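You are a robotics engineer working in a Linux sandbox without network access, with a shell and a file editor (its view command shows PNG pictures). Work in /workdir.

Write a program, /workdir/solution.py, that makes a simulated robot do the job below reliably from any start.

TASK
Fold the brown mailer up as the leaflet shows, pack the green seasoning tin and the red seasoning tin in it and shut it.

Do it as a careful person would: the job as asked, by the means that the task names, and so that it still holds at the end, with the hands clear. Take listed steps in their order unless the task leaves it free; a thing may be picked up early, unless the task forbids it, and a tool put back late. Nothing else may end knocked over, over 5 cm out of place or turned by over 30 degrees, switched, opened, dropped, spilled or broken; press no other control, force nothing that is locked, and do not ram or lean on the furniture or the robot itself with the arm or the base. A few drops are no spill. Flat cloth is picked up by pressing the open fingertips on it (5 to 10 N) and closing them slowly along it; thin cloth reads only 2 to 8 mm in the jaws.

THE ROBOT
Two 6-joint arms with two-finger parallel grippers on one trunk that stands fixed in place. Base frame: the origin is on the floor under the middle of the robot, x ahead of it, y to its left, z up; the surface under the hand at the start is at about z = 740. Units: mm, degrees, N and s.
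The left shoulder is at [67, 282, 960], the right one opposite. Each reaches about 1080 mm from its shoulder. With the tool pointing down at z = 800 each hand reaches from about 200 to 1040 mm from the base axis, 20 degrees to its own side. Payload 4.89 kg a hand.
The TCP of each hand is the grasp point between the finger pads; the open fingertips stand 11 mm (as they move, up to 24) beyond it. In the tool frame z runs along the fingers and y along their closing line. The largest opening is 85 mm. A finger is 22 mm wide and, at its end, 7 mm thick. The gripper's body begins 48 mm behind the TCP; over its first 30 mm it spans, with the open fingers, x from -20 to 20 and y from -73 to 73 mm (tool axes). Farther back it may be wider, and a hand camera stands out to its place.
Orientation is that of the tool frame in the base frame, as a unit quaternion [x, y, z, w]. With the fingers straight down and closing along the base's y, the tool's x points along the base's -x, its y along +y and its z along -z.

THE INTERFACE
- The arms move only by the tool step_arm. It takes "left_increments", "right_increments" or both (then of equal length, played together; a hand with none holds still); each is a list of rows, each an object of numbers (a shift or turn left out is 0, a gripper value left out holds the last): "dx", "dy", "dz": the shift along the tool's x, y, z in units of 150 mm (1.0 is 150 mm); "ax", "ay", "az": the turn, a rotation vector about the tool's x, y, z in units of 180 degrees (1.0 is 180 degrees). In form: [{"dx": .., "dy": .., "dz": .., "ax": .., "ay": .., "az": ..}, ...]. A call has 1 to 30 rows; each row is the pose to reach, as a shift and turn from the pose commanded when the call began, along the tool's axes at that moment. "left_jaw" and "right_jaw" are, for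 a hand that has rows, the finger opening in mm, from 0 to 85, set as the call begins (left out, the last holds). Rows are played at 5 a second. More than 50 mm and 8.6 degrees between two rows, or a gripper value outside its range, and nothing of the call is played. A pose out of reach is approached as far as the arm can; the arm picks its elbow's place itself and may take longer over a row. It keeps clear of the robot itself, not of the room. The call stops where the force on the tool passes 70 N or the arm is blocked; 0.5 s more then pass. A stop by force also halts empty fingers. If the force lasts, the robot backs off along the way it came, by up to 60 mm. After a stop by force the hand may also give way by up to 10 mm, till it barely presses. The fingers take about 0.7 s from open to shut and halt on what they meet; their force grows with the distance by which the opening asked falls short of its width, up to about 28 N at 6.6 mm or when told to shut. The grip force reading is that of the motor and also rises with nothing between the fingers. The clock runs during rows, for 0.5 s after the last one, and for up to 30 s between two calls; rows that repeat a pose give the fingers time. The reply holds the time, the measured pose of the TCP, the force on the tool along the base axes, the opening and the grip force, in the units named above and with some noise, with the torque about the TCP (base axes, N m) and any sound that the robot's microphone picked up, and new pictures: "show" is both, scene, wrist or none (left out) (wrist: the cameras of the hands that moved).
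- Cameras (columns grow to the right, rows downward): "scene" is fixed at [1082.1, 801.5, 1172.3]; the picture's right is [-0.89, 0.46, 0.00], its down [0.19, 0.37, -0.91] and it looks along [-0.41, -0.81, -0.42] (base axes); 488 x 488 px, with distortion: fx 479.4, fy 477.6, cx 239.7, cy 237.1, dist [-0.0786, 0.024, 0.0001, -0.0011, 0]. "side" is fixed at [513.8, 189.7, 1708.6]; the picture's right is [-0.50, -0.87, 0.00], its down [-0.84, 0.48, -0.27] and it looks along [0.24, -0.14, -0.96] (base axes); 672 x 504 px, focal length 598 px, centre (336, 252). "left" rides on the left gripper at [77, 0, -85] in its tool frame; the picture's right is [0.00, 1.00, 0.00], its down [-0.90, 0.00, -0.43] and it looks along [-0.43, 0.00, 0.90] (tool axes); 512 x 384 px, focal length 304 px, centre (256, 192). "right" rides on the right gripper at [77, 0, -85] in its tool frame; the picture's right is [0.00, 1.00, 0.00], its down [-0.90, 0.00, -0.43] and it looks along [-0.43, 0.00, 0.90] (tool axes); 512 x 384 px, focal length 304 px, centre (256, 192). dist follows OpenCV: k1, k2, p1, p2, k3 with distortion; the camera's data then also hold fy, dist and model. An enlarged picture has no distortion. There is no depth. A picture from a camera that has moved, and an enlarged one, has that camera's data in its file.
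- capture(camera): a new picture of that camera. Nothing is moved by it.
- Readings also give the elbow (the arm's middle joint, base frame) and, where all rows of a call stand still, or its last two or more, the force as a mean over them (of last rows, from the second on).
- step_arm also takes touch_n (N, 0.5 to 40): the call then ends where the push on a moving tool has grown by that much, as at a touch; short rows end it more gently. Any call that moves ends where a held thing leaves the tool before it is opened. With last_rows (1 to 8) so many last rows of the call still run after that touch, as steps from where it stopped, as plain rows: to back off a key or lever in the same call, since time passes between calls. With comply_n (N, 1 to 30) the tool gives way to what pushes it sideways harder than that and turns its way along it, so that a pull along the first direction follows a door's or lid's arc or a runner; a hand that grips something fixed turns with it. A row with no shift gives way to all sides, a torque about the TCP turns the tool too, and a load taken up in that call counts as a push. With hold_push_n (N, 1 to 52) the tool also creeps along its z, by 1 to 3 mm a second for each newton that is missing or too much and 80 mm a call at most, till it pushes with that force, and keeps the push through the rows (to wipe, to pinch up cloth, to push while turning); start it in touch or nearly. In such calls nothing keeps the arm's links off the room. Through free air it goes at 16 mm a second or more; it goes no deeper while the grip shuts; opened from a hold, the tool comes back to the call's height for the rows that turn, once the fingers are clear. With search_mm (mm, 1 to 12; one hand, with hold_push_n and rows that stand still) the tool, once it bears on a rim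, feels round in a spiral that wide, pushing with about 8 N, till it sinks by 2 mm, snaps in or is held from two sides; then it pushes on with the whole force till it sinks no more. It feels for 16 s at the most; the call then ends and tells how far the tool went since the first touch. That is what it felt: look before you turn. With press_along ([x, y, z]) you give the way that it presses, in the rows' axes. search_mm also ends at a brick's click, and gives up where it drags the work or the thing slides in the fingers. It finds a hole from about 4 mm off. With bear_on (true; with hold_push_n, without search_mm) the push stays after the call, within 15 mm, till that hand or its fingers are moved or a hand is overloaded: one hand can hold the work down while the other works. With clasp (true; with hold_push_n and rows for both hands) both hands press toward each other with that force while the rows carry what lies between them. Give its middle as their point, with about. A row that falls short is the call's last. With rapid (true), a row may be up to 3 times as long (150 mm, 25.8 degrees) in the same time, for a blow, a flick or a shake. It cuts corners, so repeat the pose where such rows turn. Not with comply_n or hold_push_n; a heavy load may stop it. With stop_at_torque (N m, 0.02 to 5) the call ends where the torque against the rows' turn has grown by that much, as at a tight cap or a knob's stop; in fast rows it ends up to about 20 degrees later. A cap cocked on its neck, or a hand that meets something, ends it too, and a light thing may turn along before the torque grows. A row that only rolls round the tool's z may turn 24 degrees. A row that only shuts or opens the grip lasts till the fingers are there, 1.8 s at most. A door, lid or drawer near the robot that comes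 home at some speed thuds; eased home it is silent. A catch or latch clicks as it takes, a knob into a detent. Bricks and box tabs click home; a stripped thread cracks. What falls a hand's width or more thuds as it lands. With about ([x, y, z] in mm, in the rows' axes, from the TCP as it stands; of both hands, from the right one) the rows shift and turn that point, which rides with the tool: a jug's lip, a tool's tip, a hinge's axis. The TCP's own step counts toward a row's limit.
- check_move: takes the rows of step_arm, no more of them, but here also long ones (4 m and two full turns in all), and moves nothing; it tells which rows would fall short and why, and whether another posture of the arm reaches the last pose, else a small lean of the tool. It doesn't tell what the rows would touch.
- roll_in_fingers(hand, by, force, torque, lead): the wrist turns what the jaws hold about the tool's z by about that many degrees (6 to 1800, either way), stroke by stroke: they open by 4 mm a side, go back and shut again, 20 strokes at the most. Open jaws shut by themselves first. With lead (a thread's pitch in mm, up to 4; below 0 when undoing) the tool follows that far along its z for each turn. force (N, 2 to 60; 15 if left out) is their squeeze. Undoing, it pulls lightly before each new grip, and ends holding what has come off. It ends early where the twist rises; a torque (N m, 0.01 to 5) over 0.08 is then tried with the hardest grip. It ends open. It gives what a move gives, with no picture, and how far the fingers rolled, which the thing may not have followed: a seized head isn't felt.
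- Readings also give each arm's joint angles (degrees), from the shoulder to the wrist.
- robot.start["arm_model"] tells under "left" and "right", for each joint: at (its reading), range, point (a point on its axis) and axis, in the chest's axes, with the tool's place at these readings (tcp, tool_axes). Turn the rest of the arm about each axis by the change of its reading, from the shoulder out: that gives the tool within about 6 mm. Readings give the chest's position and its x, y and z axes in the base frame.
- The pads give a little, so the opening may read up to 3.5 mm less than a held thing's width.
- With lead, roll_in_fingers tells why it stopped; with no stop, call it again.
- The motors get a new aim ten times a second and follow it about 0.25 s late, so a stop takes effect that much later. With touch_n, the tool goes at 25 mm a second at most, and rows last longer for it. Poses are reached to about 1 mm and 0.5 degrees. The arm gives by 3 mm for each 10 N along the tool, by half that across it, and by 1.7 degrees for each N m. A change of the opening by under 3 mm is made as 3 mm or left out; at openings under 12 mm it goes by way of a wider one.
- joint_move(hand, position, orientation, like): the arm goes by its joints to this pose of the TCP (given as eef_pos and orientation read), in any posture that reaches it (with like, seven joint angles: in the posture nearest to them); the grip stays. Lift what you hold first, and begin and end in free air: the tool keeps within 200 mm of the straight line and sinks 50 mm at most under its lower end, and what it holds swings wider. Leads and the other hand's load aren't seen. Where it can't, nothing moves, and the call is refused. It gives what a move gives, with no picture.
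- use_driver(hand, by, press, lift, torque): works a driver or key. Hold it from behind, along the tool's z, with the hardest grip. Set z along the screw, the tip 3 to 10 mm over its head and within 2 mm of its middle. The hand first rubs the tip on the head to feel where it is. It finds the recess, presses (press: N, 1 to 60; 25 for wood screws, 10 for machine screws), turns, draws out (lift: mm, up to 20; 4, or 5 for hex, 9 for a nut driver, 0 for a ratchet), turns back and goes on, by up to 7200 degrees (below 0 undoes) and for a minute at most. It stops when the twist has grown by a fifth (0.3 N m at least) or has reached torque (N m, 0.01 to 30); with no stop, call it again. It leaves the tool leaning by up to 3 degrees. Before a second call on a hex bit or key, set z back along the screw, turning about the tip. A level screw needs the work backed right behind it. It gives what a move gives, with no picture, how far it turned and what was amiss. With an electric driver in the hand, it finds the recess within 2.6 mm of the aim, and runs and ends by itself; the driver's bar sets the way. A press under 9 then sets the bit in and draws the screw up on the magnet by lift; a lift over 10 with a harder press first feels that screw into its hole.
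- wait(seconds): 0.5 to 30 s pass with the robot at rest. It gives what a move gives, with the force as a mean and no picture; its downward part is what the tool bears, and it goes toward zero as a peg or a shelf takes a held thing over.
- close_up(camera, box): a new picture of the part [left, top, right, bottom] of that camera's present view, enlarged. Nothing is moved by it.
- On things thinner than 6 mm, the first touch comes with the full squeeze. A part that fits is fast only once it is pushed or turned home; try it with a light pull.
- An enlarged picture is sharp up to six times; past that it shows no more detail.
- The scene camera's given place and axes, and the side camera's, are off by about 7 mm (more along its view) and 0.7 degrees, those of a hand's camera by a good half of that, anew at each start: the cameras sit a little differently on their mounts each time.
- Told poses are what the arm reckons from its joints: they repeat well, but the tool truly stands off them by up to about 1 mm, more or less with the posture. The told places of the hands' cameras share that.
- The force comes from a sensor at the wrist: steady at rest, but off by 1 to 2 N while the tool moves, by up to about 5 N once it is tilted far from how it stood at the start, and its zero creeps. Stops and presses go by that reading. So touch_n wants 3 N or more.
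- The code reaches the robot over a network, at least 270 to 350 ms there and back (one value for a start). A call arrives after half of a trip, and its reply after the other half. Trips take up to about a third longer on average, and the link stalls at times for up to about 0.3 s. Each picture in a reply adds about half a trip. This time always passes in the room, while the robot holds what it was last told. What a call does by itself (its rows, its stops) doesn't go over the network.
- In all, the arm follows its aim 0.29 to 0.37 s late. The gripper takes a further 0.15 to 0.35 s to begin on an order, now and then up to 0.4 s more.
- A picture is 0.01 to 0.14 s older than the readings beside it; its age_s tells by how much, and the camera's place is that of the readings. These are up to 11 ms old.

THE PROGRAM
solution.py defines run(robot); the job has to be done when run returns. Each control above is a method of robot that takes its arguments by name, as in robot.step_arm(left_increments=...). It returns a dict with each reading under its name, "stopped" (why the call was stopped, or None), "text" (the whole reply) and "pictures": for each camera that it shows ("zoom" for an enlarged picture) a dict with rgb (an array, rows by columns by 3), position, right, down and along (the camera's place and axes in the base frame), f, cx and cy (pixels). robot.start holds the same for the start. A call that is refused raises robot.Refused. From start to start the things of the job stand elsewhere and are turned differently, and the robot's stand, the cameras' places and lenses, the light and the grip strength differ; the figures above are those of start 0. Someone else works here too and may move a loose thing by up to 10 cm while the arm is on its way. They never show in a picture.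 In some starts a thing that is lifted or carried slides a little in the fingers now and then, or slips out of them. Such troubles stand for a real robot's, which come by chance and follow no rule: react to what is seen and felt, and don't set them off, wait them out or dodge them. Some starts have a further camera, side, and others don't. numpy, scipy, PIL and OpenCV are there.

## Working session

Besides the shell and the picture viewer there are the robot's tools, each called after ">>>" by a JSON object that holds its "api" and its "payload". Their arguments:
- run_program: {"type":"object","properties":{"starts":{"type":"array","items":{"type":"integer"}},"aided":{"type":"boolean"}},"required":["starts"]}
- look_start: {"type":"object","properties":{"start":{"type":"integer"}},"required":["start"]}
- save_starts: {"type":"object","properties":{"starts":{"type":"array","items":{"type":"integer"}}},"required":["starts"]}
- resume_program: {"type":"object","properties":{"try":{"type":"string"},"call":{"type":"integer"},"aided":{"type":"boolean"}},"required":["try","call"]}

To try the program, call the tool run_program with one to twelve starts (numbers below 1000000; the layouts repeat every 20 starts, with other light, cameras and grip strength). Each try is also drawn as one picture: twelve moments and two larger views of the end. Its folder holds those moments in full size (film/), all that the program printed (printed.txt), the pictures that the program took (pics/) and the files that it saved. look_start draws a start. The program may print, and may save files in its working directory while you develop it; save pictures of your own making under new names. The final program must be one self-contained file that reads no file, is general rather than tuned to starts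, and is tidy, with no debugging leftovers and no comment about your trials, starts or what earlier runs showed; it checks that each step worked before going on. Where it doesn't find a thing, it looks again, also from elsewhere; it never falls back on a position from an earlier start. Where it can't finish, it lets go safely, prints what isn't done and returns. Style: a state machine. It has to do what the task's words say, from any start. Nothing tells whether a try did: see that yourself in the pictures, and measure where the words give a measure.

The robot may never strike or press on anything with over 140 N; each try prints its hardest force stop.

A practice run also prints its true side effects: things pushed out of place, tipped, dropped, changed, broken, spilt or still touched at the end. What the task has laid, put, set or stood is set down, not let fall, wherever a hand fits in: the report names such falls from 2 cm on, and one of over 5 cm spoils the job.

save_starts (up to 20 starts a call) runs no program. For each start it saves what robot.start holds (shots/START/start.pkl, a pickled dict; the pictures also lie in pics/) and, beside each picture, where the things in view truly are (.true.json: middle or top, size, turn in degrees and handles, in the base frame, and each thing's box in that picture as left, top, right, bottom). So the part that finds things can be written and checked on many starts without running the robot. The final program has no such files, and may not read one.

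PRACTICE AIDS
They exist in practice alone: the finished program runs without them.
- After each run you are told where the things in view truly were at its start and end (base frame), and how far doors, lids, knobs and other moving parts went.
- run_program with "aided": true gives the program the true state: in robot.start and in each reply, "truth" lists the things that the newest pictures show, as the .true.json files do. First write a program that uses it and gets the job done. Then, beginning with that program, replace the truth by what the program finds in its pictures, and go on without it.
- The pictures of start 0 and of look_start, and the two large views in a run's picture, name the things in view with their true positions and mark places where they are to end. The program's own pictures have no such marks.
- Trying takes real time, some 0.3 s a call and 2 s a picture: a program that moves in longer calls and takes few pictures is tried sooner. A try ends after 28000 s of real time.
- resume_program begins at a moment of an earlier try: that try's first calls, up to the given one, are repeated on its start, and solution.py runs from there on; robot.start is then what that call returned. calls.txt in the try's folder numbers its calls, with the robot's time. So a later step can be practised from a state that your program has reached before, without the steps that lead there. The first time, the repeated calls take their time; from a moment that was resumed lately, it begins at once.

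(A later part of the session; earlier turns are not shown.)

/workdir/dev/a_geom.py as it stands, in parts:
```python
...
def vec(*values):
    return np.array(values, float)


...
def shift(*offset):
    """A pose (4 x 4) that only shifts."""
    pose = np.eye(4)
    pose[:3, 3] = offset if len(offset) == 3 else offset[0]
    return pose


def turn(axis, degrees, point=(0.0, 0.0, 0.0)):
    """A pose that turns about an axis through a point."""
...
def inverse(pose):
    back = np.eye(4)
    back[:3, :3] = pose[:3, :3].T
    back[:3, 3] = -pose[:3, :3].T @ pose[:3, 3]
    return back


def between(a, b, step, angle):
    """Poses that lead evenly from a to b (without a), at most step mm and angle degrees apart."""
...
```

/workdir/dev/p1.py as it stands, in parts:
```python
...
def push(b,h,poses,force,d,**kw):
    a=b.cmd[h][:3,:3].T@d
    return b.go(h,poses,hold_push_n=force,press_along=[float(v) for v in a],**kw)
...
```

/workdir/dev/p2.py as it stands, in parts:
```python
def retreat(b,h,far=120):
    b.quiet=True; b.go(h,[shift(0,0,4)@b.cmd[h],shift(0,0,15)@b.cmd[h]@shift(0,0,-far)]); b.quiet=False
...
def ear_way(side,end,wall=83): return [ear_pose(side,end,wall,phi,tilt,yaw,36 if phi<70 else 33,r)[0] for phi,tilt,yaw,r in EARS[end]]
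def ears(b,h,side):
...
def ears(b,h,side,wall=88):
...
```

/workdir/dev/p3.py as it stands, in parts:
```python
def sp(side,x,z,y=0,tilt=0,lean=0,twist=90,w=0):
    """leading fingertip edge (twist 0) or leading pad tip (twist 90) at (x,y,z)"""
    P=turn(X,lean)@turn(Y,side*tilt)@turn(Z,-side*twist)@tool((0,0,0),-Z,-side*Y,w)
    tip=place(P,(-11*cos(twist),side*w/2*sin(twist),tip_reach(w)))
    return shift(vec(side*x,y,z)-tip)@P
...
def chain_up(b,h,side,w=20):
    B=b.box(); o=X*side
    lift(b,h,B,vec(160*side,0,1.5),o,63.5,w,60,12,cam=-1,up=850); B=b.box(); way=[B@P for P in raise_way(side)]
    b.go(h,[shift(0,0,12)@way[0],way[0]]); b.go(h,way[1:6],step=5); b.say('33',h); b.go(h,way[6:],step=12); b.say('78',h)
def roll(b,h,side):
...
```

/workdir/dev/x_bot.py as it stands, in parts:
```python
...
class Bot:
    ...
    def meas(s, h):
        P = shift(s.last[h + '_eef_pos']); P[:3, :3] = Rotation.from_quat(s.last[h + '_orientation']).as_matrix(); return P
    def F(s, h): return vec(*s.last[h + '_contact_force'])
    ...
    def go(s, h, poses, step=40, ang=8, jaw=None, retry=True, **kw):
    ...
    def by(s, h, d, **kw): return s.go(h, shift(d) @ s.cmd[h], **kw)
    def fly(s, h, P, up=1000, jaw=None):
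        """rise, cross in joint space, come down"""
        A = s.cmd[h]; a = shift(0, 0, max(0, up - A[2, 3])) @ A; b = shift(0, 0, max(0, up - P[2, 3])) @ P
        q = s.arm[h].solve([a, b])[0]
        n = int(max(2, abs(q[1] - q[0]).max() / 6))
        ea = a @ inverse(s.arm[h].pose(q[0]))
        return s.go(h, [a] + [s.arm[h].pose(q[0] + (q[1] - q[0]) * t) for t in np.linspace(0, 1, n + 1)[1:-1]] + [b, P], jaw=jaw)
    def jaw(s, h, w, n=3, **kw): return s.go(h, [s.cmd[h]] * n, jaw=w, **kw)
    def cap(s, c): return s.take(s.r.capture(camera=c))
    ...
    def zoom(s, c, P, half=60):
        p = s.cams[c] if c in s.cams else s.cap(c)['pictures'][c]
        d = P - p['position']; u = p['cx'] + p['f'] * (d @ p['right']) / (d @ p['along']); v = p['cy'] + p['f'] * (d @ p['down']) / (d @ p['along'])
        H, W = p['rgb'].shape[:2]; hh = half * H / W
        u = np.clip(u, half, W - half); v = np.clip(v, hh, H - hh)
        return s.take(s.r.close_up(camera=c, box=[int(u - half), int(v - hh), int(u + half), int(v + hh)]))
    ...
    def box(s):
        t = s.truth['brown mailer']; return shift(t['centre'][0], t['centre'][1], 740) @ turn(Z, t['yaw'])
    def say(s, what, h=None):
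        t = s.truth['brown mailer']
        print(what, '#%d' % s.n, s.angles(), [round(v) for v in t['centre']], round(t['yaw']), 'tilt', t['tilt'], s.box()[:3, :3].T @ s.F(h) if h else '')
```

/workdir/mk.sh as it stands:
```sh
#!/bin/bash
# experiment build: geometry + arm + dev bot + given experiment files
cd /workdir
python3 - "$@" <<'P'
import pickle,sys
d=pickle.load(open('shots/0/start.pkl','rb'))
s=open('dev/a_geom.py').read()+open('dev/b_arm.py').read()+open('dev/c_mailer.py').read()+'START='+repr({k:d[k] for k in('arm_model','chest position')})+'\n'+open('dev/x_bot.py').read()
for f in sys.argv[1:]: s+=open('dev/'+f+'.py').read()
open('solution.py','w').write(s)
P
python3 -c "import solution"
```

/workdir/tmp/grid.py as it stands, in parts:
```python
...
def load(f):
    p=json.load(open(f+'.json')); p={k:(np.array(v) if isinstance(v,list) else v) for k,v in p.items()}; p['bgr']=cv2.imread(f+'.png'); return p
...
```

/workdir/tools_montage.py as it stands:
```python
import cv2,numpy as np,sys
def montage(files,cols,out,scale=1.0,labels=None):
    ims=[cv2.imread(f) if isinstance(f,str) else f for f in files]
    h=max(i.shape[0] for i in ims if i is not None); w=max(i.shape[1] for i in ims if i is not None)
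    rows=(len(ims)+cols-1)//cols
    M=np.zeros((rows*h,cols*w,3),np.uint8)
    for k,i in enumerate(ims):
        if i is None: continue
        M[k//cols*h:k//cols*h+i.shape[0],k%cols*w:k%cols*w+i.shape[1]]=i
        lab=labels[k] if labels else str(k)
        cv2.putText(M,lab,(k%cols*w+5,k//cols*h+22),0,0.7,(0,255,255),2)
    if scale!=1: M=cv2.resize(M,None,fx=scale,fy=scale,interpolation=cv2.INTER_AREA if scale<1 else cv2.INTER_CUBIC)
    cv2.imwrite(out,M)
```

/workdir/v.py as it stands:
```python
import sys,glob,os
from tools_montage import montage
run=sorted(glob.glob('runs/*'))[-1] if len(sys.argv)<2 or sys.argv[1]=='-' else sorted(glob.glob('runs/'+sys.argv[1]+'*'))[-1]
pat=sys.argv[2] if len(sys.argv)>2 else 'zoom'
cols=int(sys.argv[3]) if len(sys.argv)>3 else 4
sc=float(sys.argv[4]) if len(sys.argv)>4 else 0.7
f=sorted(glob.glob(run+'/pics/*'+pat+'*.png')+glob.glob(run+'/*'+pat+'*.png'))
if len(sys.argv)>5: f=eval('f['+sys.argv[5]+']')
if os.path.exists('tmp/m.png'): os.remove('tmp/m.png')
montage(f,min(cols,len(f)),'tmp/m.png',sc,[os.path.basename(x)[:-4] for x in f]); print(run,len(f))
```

>>> {"api": "resume_program", "payload": {"try": "048_start11", "call": 123, "aided": true}}

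```text
start 11: the program crashed; ended at 406 s after 9 calls; force stops 0; side effects: tin board was pushed out of place; gift box right roll is still touched; picture: runs/049_start11/film.png
truly, at the start (base frame, mm): brown mailer middle [760.0, 51.0, 741.0], turned -156.0 degrees; seasoning tin middle [537.0, -138.0, 756.0], turned -166.0 degrees; brown mailer inside top [762.0, 47.0, 743.0], turned -156.0 degrees; seasoning tin middle [562.0, -235.0, 756.0], turned -166.0 degrees; brown mailer front wall middle [726.0, 129.0, 741.0], turned to 0.0 degrees (shut 90.0, open 0.0); prep board middle [550.0, -187.0, 743.0], turned -166.0 degrees; brown mailer left front ear middle [831.0, 173.0, 741.0], turned to -0.0 degrees (shut 90.0, open 0.0); brown mailer right front ear middle [622.0, 83.0, 741.0], turned to -0.0 degrees (shut 90.0, open 0.0); brown mailer left outer wall middle [875.0, 101.0, 741.0], turned to -0.0 degrees (shut 90.0, open 0.0); brown mailer right lid wing middle [731.0, -147.0, 741.0], turned to 0.0 degrees (shut 90.0, open 0.0); brown mailer right outer wall middle [645.0, 1.0, 741.0], turned to -0.0 degrees (shut 90.0, open 0.0); brown mailer left wall top middle [907.0, 115.0, 741.0], turned to 0.0 degrees (shut 90.0, open 0.0); brown mailer right wall top middle [613.0, -13.0, 741.0], turned to 0.0 degrees (shut 90.0, open 0.0); brown mailer right back ear middle [689.0, -72.0, 741.0], turned to 0.0 degrees (shut 90.0, open 0.0); brown mailer left inner wall middle [938.0, 128.0, 741.0], turned to 0.0 degrees (shut 90.0, open 0.0); brown mailer right inner wall middle [582.0, -27.0, 741.0], turned to 0.0 degrees (shut 90.0, open 0.0)
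truly, at the end (base frame, mm): brown mailer middle [556.0, -109.0, 741.0], turned -136.0 degrees; seasoning tin middle [693.0, -543.0, 756.0], turned -165.0 degrees; brown mailer inside top [559.0, -112.0, 743.0], turned -136.0 degrees; seasoning tin middle [718.0, -640.0, 756.0], turned -165.0 degrees; brown mailer right wall top middle [492.0, -171.0, 804.0], turned to 94.2 degrees (shut 90.0, open 0.0); brown mailer right outer wall middle [489.0, -174.0, 773.0], turned to 90.4 degrees (shut 90.0, open 0.0); brown mailer right inner wall middle [494.0, -169.0, 773.0], turned to 86.2 degrees (shut 90.0, open 0.0); brown mailer right front ear middle [470.0, -150.0, 772.0], turned to 90.0 degrees (shut 90.0, open 0.0); brown mailer right back ear middle [513.0, -194.0, 772.0], turned to 90.0 degrees (shut 90.0, open 0.0); brown mailer right lid wing middle [521.0, -224.0, 857.0], turned to 3.3 degrees (shut 90.0, open 0.0); brown mailer left lid wing middle [672.0, -77.0, 857.0], turned to 0.1 degrees (shut 90.0, open 0.0); brown mailer left inner wall middle [695.0, 27.0, 743.0], turned to -0.0 degrees (shut 90.0, open 0.0); brown mailer left wall top middle [670.0, 3.0, 742.0], turned to 0.9 degrees (shut 90.0, open 0.0); brown mailer left back ear middle [681.0, -77.0, 771.0], turned to -23.3 degrees (shut 90.0, open 0.0); brown mailer left outer wall middle [645.0, -21.0, 742.0], turned to 0.5 degrees (shut 90.0, open 0.0); brown mailer left front ear middle [595.0, 13.0, 771.0], turned to -12.3 degrees (shut 90.0, open 0.0)
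truly, parts that move: brown mailer front wall turns from 90 (shut) to 0 (open) degrees: 0 at the start, 0 to 88 on the way, 88 at the end; brown mailer left front ear turns from 90 (shut) to 0 (open) degrees: -0 at the start, -12.3 to -0 on the way, -12.3 at the end; brown mailer right front ear turns from 90 (shut) to 0 (open) degrees: -0 at the start, -0 to 90.7 on the way, 90 at the end; brown mailer left outer wall turns from 90 (shut) to 0 (open) degrees: -0 at the start, -0 to 0.6 on the way, 0.5 at the end; brown mailer right lid wing turns from 90 (shut) to 0 (open) degrees: 0 at the start, 0 to 3.3 on the way, 3.3 at the end; brown mailer right outer wall turns from 90 (shut) to 0 (open) degrees: -0 at the start, -0 to 90.5 on the way, 90.4 at the end; brown mailer left wall top turns from 90 (shut) to 0 (open) degrees: 0 at the start, 0 to 1 on the way, 0.9 at the end; brown mailer right wall top turns from 90 (shut) to 0 (open) degrees: 0 at the start, 0 to 94.2 on the way, 94.2 at the end
hold #6 bawa=88 frwa=88 Lbaea=-23 Lfrea=-12 Rbaea=90 Rfrea=90 Rinwa=86 Rliwi=3 Rouwa=90 Rwato=94 [556, -109, 741] -136 tilt 0 [ 1.8 -3.9 34.9]
?? room left -99.0 [  21.4   83.1    0.    43.    76.5 -164.5]
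!! 7 left ['left hand out of reach, approached as far as the arm can: row 18 (row 18: joint 3 at its end (1 is at the shoulder); short by 14.0 mm and 0.0 degrees)']
?? room left -61.0 [  24.    86.1    0.    46.5   74.8 -162.5]
!! 8 left ['left hand out of reach, approached as far as the arm can: row 1 (row 1: joint 3 at its end (1 is at the shoulder); short by 8.0 mm and 0.0 degrees)']
Traceback (most recent call last):
  File "solution.py", line 566, in run
    ears(b,L,-1); chain_up(b,L,-1); roll(b,L,-1); retreat(b,R,120); b.cap('side'); b.zoom('side',b.box()[:3,3]+Z*30,100)
    ~~~~^^^^^^^^
  File "solution.py", line 506, in ears
    b.go(h,way[1:]+way[-1:],step=12,ang=7); b.wait(12); b.say('ear',h)
    ~~~~^^^^^^^^^^^^^^^^^^^^^^^^^^^^^^^^^^
  File "solution.py", line 229, in go
    r = s.take(s.r.step_arm(**a))
               ~~~~~~~~~~~~^^^^^
Refused: row 1 steps farther than a row can; nothing moved
```

```bash
cd /workdir
cat >> dev/p3.py <<'E'
def carry(b,h,side,G):
    B=b.box(); P=sp(side,80,24,18,0,36,90,20)
    b.fly(h,B@P@shift(0,0,-90),jaw=20,up=860); b.go(h,B@P,step=15); b.go(h,[B@sp(side,90,24,18,0,36)]*6,jaw=0); print(b.last[h+'_grip_width'],B[:3,:3].T@b.F(h))
    A=b.cmd[h]; T=inverse(b.box())@A
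    b.go(h,[shift(0,0,2)@g@T for g in between(b.box(),G,15,4)]); push(b,h,[b.cmd[h]]*10,35,-Z,bear_on=True); b.cap('side'); b.say('moved',h)
    print((b.meas(h)@inverse(T))[:3,3])
E
cat > dev/e40.py <<'E'
def run(robot):
    b=Bot(robot); b.cap('side'); B=b.box()
    retreat(b,L,150); b.by(L,vec(0,150,60)); carry(b,R,1,shift(690,-90,740)@turn(Z,-95))
    b.fly(L,b.box()@shift(-70,-110,90)@ear_way(-1,1,88)[0],up=900)
    ears(b,L,-1); chain_up(b,L,-1); roll(b,L,-1); b.jaw(R,25); b.go(R,b.cmd[R]@shift(0,0,-110)); b.cap('side'); b.zoom('side',b.box()[:3,3]+Z*30,100)
E
./mk.sh p1 p2 p3 e40
```

```text
(no output)
```

>>> {"api": "resume_program", "payload": {"try": "048_start11", "call": 123, "aided": true}}

```text
start 11: the program ran to its end; ended at 521 s after 47 calls; force stops 1, the hardest at 76 N; side effects: tin board was pushed out of place; picture: runs/050_start11/film.png
truly, at the start (base frame, mm): brown mailer middle [760.0, 51.0, 741.0], turned -156.0 degrees; seasoning tin middle [537.0, -138.0, 756.0], turned -166.0 degrees; brown mailer inside top [762.0, 47.0, 743.0], turned -156.0 degrees; seasoning tin middle [562.0, -235.0, 756.0], turned -166.0 degrees; brown mailer front wall middle [726.0, 129.0, 741.0], turned to 0.0 degrees (shut 90.0, open 0.0); prep board middle [550.0, -187.0, 743.0], turned -166.0 degrees; brown mailer left front ear middle [831.0, 173.0, 741.0], turned to -0.0 degrees (shut 90.0, open 0.0); brown mailer right front ear middle [622.0, 83.0, 741.0], turned to -0.0 degrees (shut 90.0, open 0.0); brown mailer left outer wall middle [875.0, 101.0, 741.0], turned to -0.0 degrees (shut 90.0, open 0.0); brown mailer right lid wing middle [731.0, -147.0, 741.0], turned to 0.0 degrees (shut 90.0, open 0.0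); brown mailer right outer wall middle [645.0, 1.0, 741.0], turned to -0.0 degrees (shut 90.0, open 0.0); brown mailer left wall top middle [907.0, 115.0, 741.0], turned to 0.0 degrees (shut 90.0, open 0.0); brown mailer right wall top middle [613.0, -13.0, 741.0], turned to 0.0 degrees (shut 90.0, open 0.0); brown mailer right back ear middle [689.0, -72.0, 741.0], turned to 0.0 degrees (shut 90.0, open 0.0); brown mailer left inner wall middle [938.0, 128.0, 741.0], turned to 0.0 degrees (shut 90.0, open 0.0); brown mailer right inner wall middle [582.0, -27.0, 741.0], turned to 0.0 degrees (shut 90.0, open 0.0)
truly, at the end (base frame, mm): brown mailer middle [690.0, -90.0, 741.0], turned -95.0 degrees; seasoning tin middle [693.0, -543.0, 756.0], turned -165.0 degrees; brown mailer inside top [694.0, -90.0, 743.0], turned -95.0 degrees; seasoning tin middle [718.0, -640.0, 756.0], turned -165.0 degrees; brown mailer left wall top middle [698.0, 0.0, 805.0], turned to 81.4 degrees (shut 90.0, open 0.0); brown mailer left front ear middle [668.0, 3.0, 772.0], turned to 89.5 degrees (shut 90.0, open 0.0); brown mailer right wall top middle [682.0, -180.0, 804.0], turned to 92.8 degrees (shut 90.0, open 0.0); brown mailer left inner wall middle [698.0, -4.0, 775.0], turned to 97.9 degrees (shut 90.0, open 0.0); brown mailer left outer wall middle [699.0, 3.0, 773.0], turned to 89.6 degrees (shut 90.0, open 0.0); brown mailer right front ear middle [652.0, -177.0, 772.0], turned to 89.5 degrees (shut 90.0, open 0.0); brown mailer left lid wing middle [731.0, -14.0, 858.0], turned to 96.4 degrees (shut 90.0, open 0.0); brown mailer right inner wall middle [683.0, -176.0, 773.0], turned to 86.5 degrees (shut 90.0, open 0.0); brown mailer right outer wall middle [682.0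, -183.0, 773.0], turned to 89.6 degrees (shut 90.0, open 0.0); brown mailer front wall middle [636.0, -85.0, 773.0], turned to 89.1 degrees (shut 90.0, open 0.0); brown mailer right lid wing middle [736.0, -199.0, 857.0], turned to 3.3 degrees (shut 90.0, open 0.0); brown mailer left back ear middle [729.0, -3.0, 772.0], turned to 89.5 degrees (shut 90.0, open 0.0)
truly, parts that move: brown mailer front wall turns from 90 (shut) to 0 (open) degrees: 0 at the start, 0 to 89.1 on the way, 89.1 at the end; brown mailer left front ear turns from 90 (shut) to 0 (open) degrees: -0 at the start, -12.3 to 158.7 on the way, 89.5 at the end; brown mailer right front ear turns from 90 (shut) to 0 (open) degrees: -0 at the start, -0 to 90 on the way, 89.5 at the end; brown mailer left outer wall turns from 90 (shut) to 0 (open) degrees: -0 at the start, -0 to 90.5 on the way, 89.6 at the end; brown mailer right lid wing turns from 90 (shut) to 0 (open) degrees: 0 at the start, 0 to 3.3 on the way, 3.3 at the end; brown mailer right outer wall turns from 90 (shut) to 0 (open) degrees: -0 at the start, -0 to 90.4 on the way, 89.6 at the end; brown mailer left wall top turns from 90 (shut) to 0 (open) degrees: 0 at the start, 0 to 81.5 on the way, 81.4 at the end; brown mailer right wall top turns from 90 (shut) to 0 (open) degrees: 0 at the start, 0 to 94.6 on the way, 92.8 at the end
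a=90 Rinwa=87 Rliwi=3 Rouwa=90 Rwato=94 tufl=20 [691, -90, 742] -95 tilt 0 [ 3.8 -7.4 33.8]
[691.8 -90.5 739.7]
?? room left -8.0 [   6.3   83.2    0.    51.3   61.1 -142.1]
?? room left -0.0 [  10.3   86.8    0.    57.    59.  -138.1]
ear #13 bawa=85 frwa=88 Lbaea=153 Lfrea=-12 Lliwi=116 Rbaea=90 Rfrea=90 Rinwa=86 Rliwi=3 Rouwa=90 Rwato=94 [692, -89, 742] -96 tilt 0 [-2.  -3.2 -0.3]
ear #17 bawa=88 frwa=88 Lbaea=91 Lfrea=159 Rbaea=90 Rfrea=90 Rinwa=86 Rliwi=3 Rouwa=90 Rwato=94 [687, -92, 742] -93 tilt 0 [-1.3  1.4  1.9]
ears #19 bawa=88 frwa=88 Lbaea=91 Lfrea=95 Lliwi=80 Rbaea=90 Rfrea=90 Rinwa=86 Rliwi=3 Rouwa=90 Rwato=94 [688, -91, 742] -94 tilt 0 [-0.4 -0.9  0. ]
!! 20 left ['stopped in row 9 (left hand): the force on the tool passed its limit at 76 N (the readings are from after the stop); the commanded pose is now the measured one']
off #25 bawa=88 frwa=88 Linwa=22 Lwato=3 Rbaea=90 Rfrea=90 Rinwa=86 Rliwi=3 Rouwa=90 Rwato=94 [689, -91, 742] -94 tilt 0 
33 #27 bawa=88 frwa=88 Lfrea=95 Linwa=37 Louwa=11 Lwato=10 Rbaea=90 Rfrea=90 Rinwa=86 Rliwi=3 Rouwa=90 Rwato=94 [688, -91, 742] -94 tilt 0 [-1.4  0.1 -0.5]
78 #28 Lbaea=91 Lfrea=95 Linwa=44 Lliwi=80 Louwa=62 Lwato=14 Rbaea=90 Rfrea=90 Rinwa=86 Rliwi=3 Rouwa=90 Rwato=94 [688, -91, 742] -94 tilt 0 [-2.8 -0.3  2.3]
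104 96 76.1 8.1 30.4 tab x 82.5 z 127.7 [-2.5 -2.3  0.7]
80 92 86.4 8.5 30.1 tab x 60.0 z 123.7 [-4.5 -1.3  4. ]
66 90 90.4 10.9 35.6 tab x 44.8 z 115.0 [-3.  -1.8  4.8]
43 80 90.4 18.2 47.7 tab x 32.1 z 96.8 [-6.2 -0.9  4.3]
40 68 90.4 21.9 62.0 tab x 26.6 z 77.2 [-4.5 -2.4  4.6]
46 52 90.4 20.4 101.2 tab x 36.1 z 37.0 [-5.4 -1.8  4. ]
!! 35 left ['stopped in row 3 (left hand): the held thing left the tool; the commanded pose is now the measured one']
58 36 89.8 18.1 123.1 tab x 51.1 z 21.3 [-2.1 -1.2  1.4]
67 24 90.4 20.6 136.1 tab x 65.5 z 12.0 [-4.3 -0.8  2.5]
!! 38 left ['stopped in row 3 (left hand): the held thing left the tool; the commanded pose is now the measured one']
shut #39 Lbaea=90 Lfrea=90 Linwa=122 Lliwi=96 Louwa=90 Lwato=57 Rbaea=90 Rfrea=90 Rinwa=86 Rliwi=3 Rouwa=90 Rwato=94 [691, -90, 743] -95 tilt 1 [-3.2 -0.7 -0.2]
90.5 57.0 122.4 tab x 86.8 z 4.2 9.1
!! 40 left ['heard: click, click']
push 89.9 81.5 98.9 tab x 86.9 z 1.5 [-5.9 -3.9 42.8] [-90.9  10.2   9.1]
open 89.6 81.4 97.9 tab x 85.7 z 1.6 [-1.8 -0.5  1.6] [-91.   10.2   9.7]
free #43 bawa=89 Lfrea=90 Linwa=98 Lliwi=96 Louwa=90 Lwato=81 Rbaea=90 Rfrea=90 Rinwa=86 Rliwi=3 Rouwa=90 Rwato=94 [690, -90, 742] -95 tilt 0
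```

```bash
cd /workdir
python3 - <<'E'
import json,glob
for f in ['shots/11/pics/000_side.true.json']:
    for t in json.load(open(f)):
        if any(k in t['name'] for k in('inside','tin','board')) or t['name'] in('brown mailer','brown mailer lid','brown mailer tuck flap'): print(t)
E
ls shots/11/pics; tail -2 runs/050_start11/calls.txt; python3 v.py 050 zoom 1 1.0 -1:
```

```text
000_left.json
000_left.png
000_left.true.json
000_right.json
000_right.png
000_right.true.json
000_scene.json
000_scene.png
000_scene.true.json
000_side.json
000_side.png
000_side.true.json
169 519.6 s capture
170 520.2 s close_up
runs/050_start11 1Traceback (most recent call last):
  File "<stdin>", line 4, in <module>
  File "<stdin>", line 4, in <genexpr>
TypeError: string indices must be integers, not 'str'
```

View /workdir/tmp/m.png

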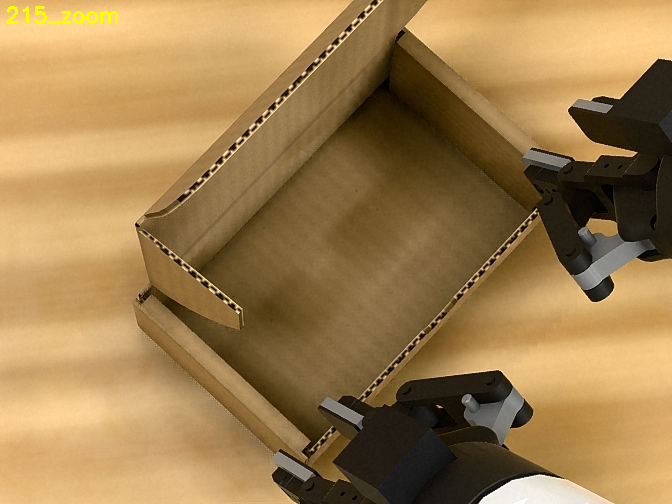

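```bash
cd /workdir && cat dev/a_geom.py dev/b_arm.py dev/c_mailer.py && cat mk.sh && ls dev tmp runs | head -200
```

```text
import time

import cv2
import numpy as np
from scipy.spatial.transform import Rotation

X, Y, Z = np.eye(3)
HANDS = ("left", "right")


def vec(*values):
    return np.array(values, float)


def unit(v):
    return np.asarray(v, float) / np.linalg.norm(v)


def sin(degrees):
    return np.sin(np.radians(degrees))


def cos(degrees):
    return np.cos(np.radians(degrees))


def wrap(degrees):
    return (degrees + 180.0) % 360.0 - 180.0


def other(hand):
    return "right" if hand == "left" else "left"


def shift(*offset):
    """A pose (4 x 4) that only shifts."""
    pose = np.eye(4)
    pose[:3, 3] = offset if len(offset) == 3 else offset[0]
    return pose


def turn(axis, degrees, point=(0.0, 0.0, 0.0)):
    """A pose that turns about an axis through a point."""
    x, y, z = unit(axis)
    cross = np.array([[0, -z, y], [z, 0, -x], [-y, x, 0]])
    pose = np.eye(4)
    pose[:3, :3] += sin(degrees) * cross + (1 - cos(degrees)) * cross @ cross
    pose[:3, 3] = np.asarray(point, float) - pose[:3, :3] @ point
    return pose


def place(pose, points):
    return np.asarray(points, float) @ pose[:3, :3].T + pose[:3, 3]


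def inverse(pose):
    back = np.eye(4)
    back[:3, :3] = pose[:3, :3].T
    back[:3, 3] = -pose[:3, :3].T @ pose[:3, 3]
    return back


def between(a, b, step, angle):
    """Poses that lead evenly from a to b (without a), at most step mm and angle degrees apart."""
    spin = Rotation.from_matrix(a[:3, :3].T @ b[:3, :3]).as_rotvec()
    span = b[:3, 3] - a[:3, 3]
    count = int(np.ceil(max(np.linalg.norm(span) / step, np.degrees(np.linalg.norm(spin)) / angle, 0.5)))
    poses = []
    for part in np.arange(1, count + 1) / count:
        pose = shift(a[:3, 3] + span * part)
        pose[:3, :3] = a[:3, :3] @ Rotation.from_rotvec(spin * part).as_matrix()
        poses.append(pose)
    return poses


def tip_reach(opening):
    """How far the fingertips stand beyond the TCP at this opening."""
    return 24.2 - 57.0 * (0.9949 - np.sqrt(1 - (opening / 114.0 - 0.101) ** 2))


def tool(point, along, closing, opening=0.0, x=0.0, y=0.0):
    """The TCP pose that puts the spot (x, y) of the fingertips' plane at a point."""
    along = unit(along)
    closing = unit(np.asarray(closing, float) - along * np.dot(closing, along))
    pose = np.eye(4)
    pose[:3, :3] = np.column_stack([np.cross(closing, along), closing, along])
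    pose[:3, 3] = np.asarray(point, float) - pose[:3, :3] @ vec(x, y, tip_reach(opening))
    return pose


class Arm:
    """Kinematics of one arm in its elbow-up posture."""

    def __init__(self, start, hand):
        model = start["arm_model"][hand]
        points = np.array(model["point"]) + start["chest position"]
        normal = vec(*model["axis"][1])
        self.side = 1.0 if hand == "left" else -1.0
        self.base = points[0]
        self.limits = np.delete(np.array(model["range"]), 2, axis=0)
        in_plane = points - np.outer((points - self.base) @ normal, normal)
        self.upper = np.linalg.norm(in_plane[3] - in_plane[1])
        self.fore = np.linalg.norm(in_plane[4] - in_plane[3])
        self.offset = (points[6] - self.base) @ normal
        tcp = vec(*model["tcp"]) + start["chest position"]
        along = np.cross(normal, model["axis"][5]) * self.side
        self.length = (tcp - points[5]) @ along
        self.wrist = (tcp - points[5]) @ vec(*model["axis"][5]) * self.side

    def solve(self, poses):
        """Joint angles (n x 6), room left to the limits (about mm) and the links' end points."""
        poses = np.asarray(poses).reshape(-1, 4, 4)
        along = poses[:, :3, 2]
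        centre = poses[:, :3, 3] - self.length * along - self.base
        radius = np.maximum(np.hypot(centre[:, 0], centre[:, 1]), abs(self.offset) + 1e-6)
        heading = np.arctan2(centre[:, 1], centre[:, 0]) - np.arcsin(self.offset / radius)
        out = np.stack([np.cos(heading), np.sin(heading), 0 * heading], 1)
        normal = np.cross(Z, out)
        link = np.cross(along, normal)
        link /= np.linalg.norm(link, axis=1, keepdims=True) + 1e-9
        wrist = centre - self.wrist * link
        r, h = (wrist * out).sum(1), wrist[:, 2]
        span = np.hypot(r, h)
        bend = np.arccos(np.clip((span ** 2 - self.upper ** 2 - self.fore ** 2) / (2 * self.upper * self.fore), -1, 1))
        lean = np.arctan2(r, h) - np.arctan2(self.fore * np.sin(bend), self.upper + self.fore * np.cos(bend))
        pitch = np.arctan2(link[:, 2], (link * out).sum(1))
        swing = np.arccos(np.clip(-self.side * (along * normal).sum(1), -1, 1))
        x_axis = poses[:, :3, 0]
        roll = self.side * np.arctan2((np.cross(link, x_axis) * along).sum(1), -(link * x_axis).sum(1))
        joints = np.degrees(np.stack([-self.side * heading, lean, bend, lean + bend + pitch, swing, roll], 1))
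        slack = np.minimum(joints - self.limits[:, 0], self.limits[:, 1] - joints)
        slack[:, 2] = self.limits[2, 1] - joints[:, 2]
        slack[:, 4] = 75.0 - abs(joints[:, 4] - 90.0)
        room = np.min([2.5 * slack.min(1), self.upper + self.fore - span, radius - 260.0], axis=0)
        elbow = self.upper * (np.sin(lean)[:, None] * out + np.cos(lean)[:, None] * Z)
        aside = self.offset * normal
        links = np.stack([aside, elbow + aside, elbow, wrist - aside, wrist, centre], 1) + self.base
        return joints, room, links

    def pose(self, joints):
        q = joints
        pose = shift(self.base) @ turn(Z, -self.side * q[0]) @ turn(Y, q[1]) @ shift(0, 0, self.upper)
        pose = pose @ turn(Y, q[2]) @ shift(0, self.offset, self.fore) @ turn(Y, -q[3]) @ shift(self.wrist, 0, 0)
        return pose @ turn(X, self.side * (q[4] - 90)) @ turn(Y, 180) @ turn(Z, -self.side * q[5]) @ shift(0, 0, self.length)


CARD = 3.0


def mirrored(half):
    """A symmetric outline from its right half."""
    return half + [(-x, y) for x, y in reversed(half)]


def blank_panels():
    """name: (parent, a point on the crease, the way out from it, outline), as the blank lies flat.

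    The mailer's frame has x to the right, y towards the lid and its origin on the table under the floor's middle.
    """
    panels = {
        "floor": (None, (0, 0), Y, mirrored([(93.3, -54), (93.3, 54)])),
        "front": ("floor", (0, -54), -Y, mirrored([(0.1, -107), (7, -110), (10, -117), (90, -117), (90, -54)])),
        "back": ("floor", (0, 54), Y, mirrored([(90, 54), (90, 117)])),
        "lid": ("back", (0, 117), Y, mirrored([(82.3, 117), (82.3, 221.5)])),
        "tuck": ("lid", (0, 221.5), Y, mirrored([(77, 221.5), (77, 257.5), (74.3, 267.5), (67, 274.8), (57, 277.5)])),
    }
    ear = [(90, 57), (135, 57), (139.5, 61), (139.5, 98.5), (115, 113), (90, 115)]
    inner = [(163.2, 51.3), (223.5, 48.5), (223.5, 38), (226, 37), (226, 20), (223.5, 19)]
    wing = [(82.3, 118.5), (94.3, 122), (104.3, 128.3), (114.3, 137), (124.3, 149), (135.4, 162), (135.4, 195), (82.3, 213.5)]
    for side in (-1, 1):
        for name, parent, crease, outline in (
                ("front ear", "front", 90, [(x, -y) for x, y in ear]),
                ("back ear", "back", 90, ear),
                ("outer", "floor", 93.3, [(93.3, 55.5), (156.3, 55.5), (156.3, -55.5), (93.3, -55.5)]),
                ("top", ("outer", side), 156.3, [(156.3, 51.3), (163.2, 51.3), (163.2, -51.3), (156.3, -51.3)]),
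                ("inner", ("top", side), 163.2, inner + [(x, -y) for x, y in reversed(inner)]),
                ("wing", "lid", 82.3, wing)):
            panels[name, side] = (parent, (side * crease, 0), side * X, [(side * x, y) for x, y in outline])
    return panels


PANELS = blank_panels()


def panel_poses(angles):
    """Where each panel has gone from its flat place, for these fold angles."""
    poses = {}
    for name, (parent, crease, out, _) in PANELS.items():
        fold = turn(np.cross(out, Z), angles.get(name, 0.0), (*crease, CARD / 2))
        poses[name] = poses[parent] @ fold if parent else np.eye(4)
    return poses


#!/bin/bash
# experiment build: geometry + arm + dev bot + given experiment files
cd /workdir
python3 - "$@" <<'P'
import pickle,sys
d=pickle.load(open('shots/0/start.pkl','rb'))
s=open('dev/a_geom.py').read()+open('dev/b_arm.py').read()+open('dev/c_mailer.py').read()+'START='+repr({k:d[k] for k in('arm_model','chest position')})+'\n'+open('dev/x_bot.py').read()
for f in sys.argv[1:]: s+=open('dev/'+f+'.py').read()
open('solution.py','w').write(s)
P
python3 -c "import solution"
dev:
a_geom.py
b_arm.py
c_mailer.py
col.py
e1.py
e10.py
e11.py
e12.py
e13.py
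e14.py
e15.py
e16.py
e17.py
e18.py
e19.py
e2.py
e20.py
e21.py
e22.py
e23.py
e24.py
e25.py
e26.py
e27.py
e28.py
e29.py
e3.py
e30.py
e31.py
e32.py
e33.py
e34.py
e35.py
e36.py
e37.py
e38.py
e39.py
e4.py
e40.py
e5.py
e6.py
e7.py
e8.py
e9.py
lib0.py
off.py
p1.py
p2.py
p3.py
x_bot.py

runs:
002_start14
003_start11
004_start11
005_start11
006_start11
007_start11
008_start11
009_start11
010_start11
011_start11
012_start11
013_start11
014_start11
015_start11
016_start11
017_start11
018_start11
019_start11
020_start11
021_start11
022_start11
023_start11
024_start11
025_start11
026_start11
027_start11
028_start11
029_start11
030_start11
031_start11
032_start11
033_start11
034_start11
035_start11
036_start11
037_start11
038_start11
039_start11
040_start11
041_start11
042_start11
043_start11
044_start11
045_start11
046_start11
047_start11
048_start11
049_start11
050_start11

tmp:
g2.py
grid.py
m.png
o1.png
o2.png
ortho.py
s0.png
scene.png
side.png
t.py
t1.py
tab.py
tab2.py
tab3.py
```

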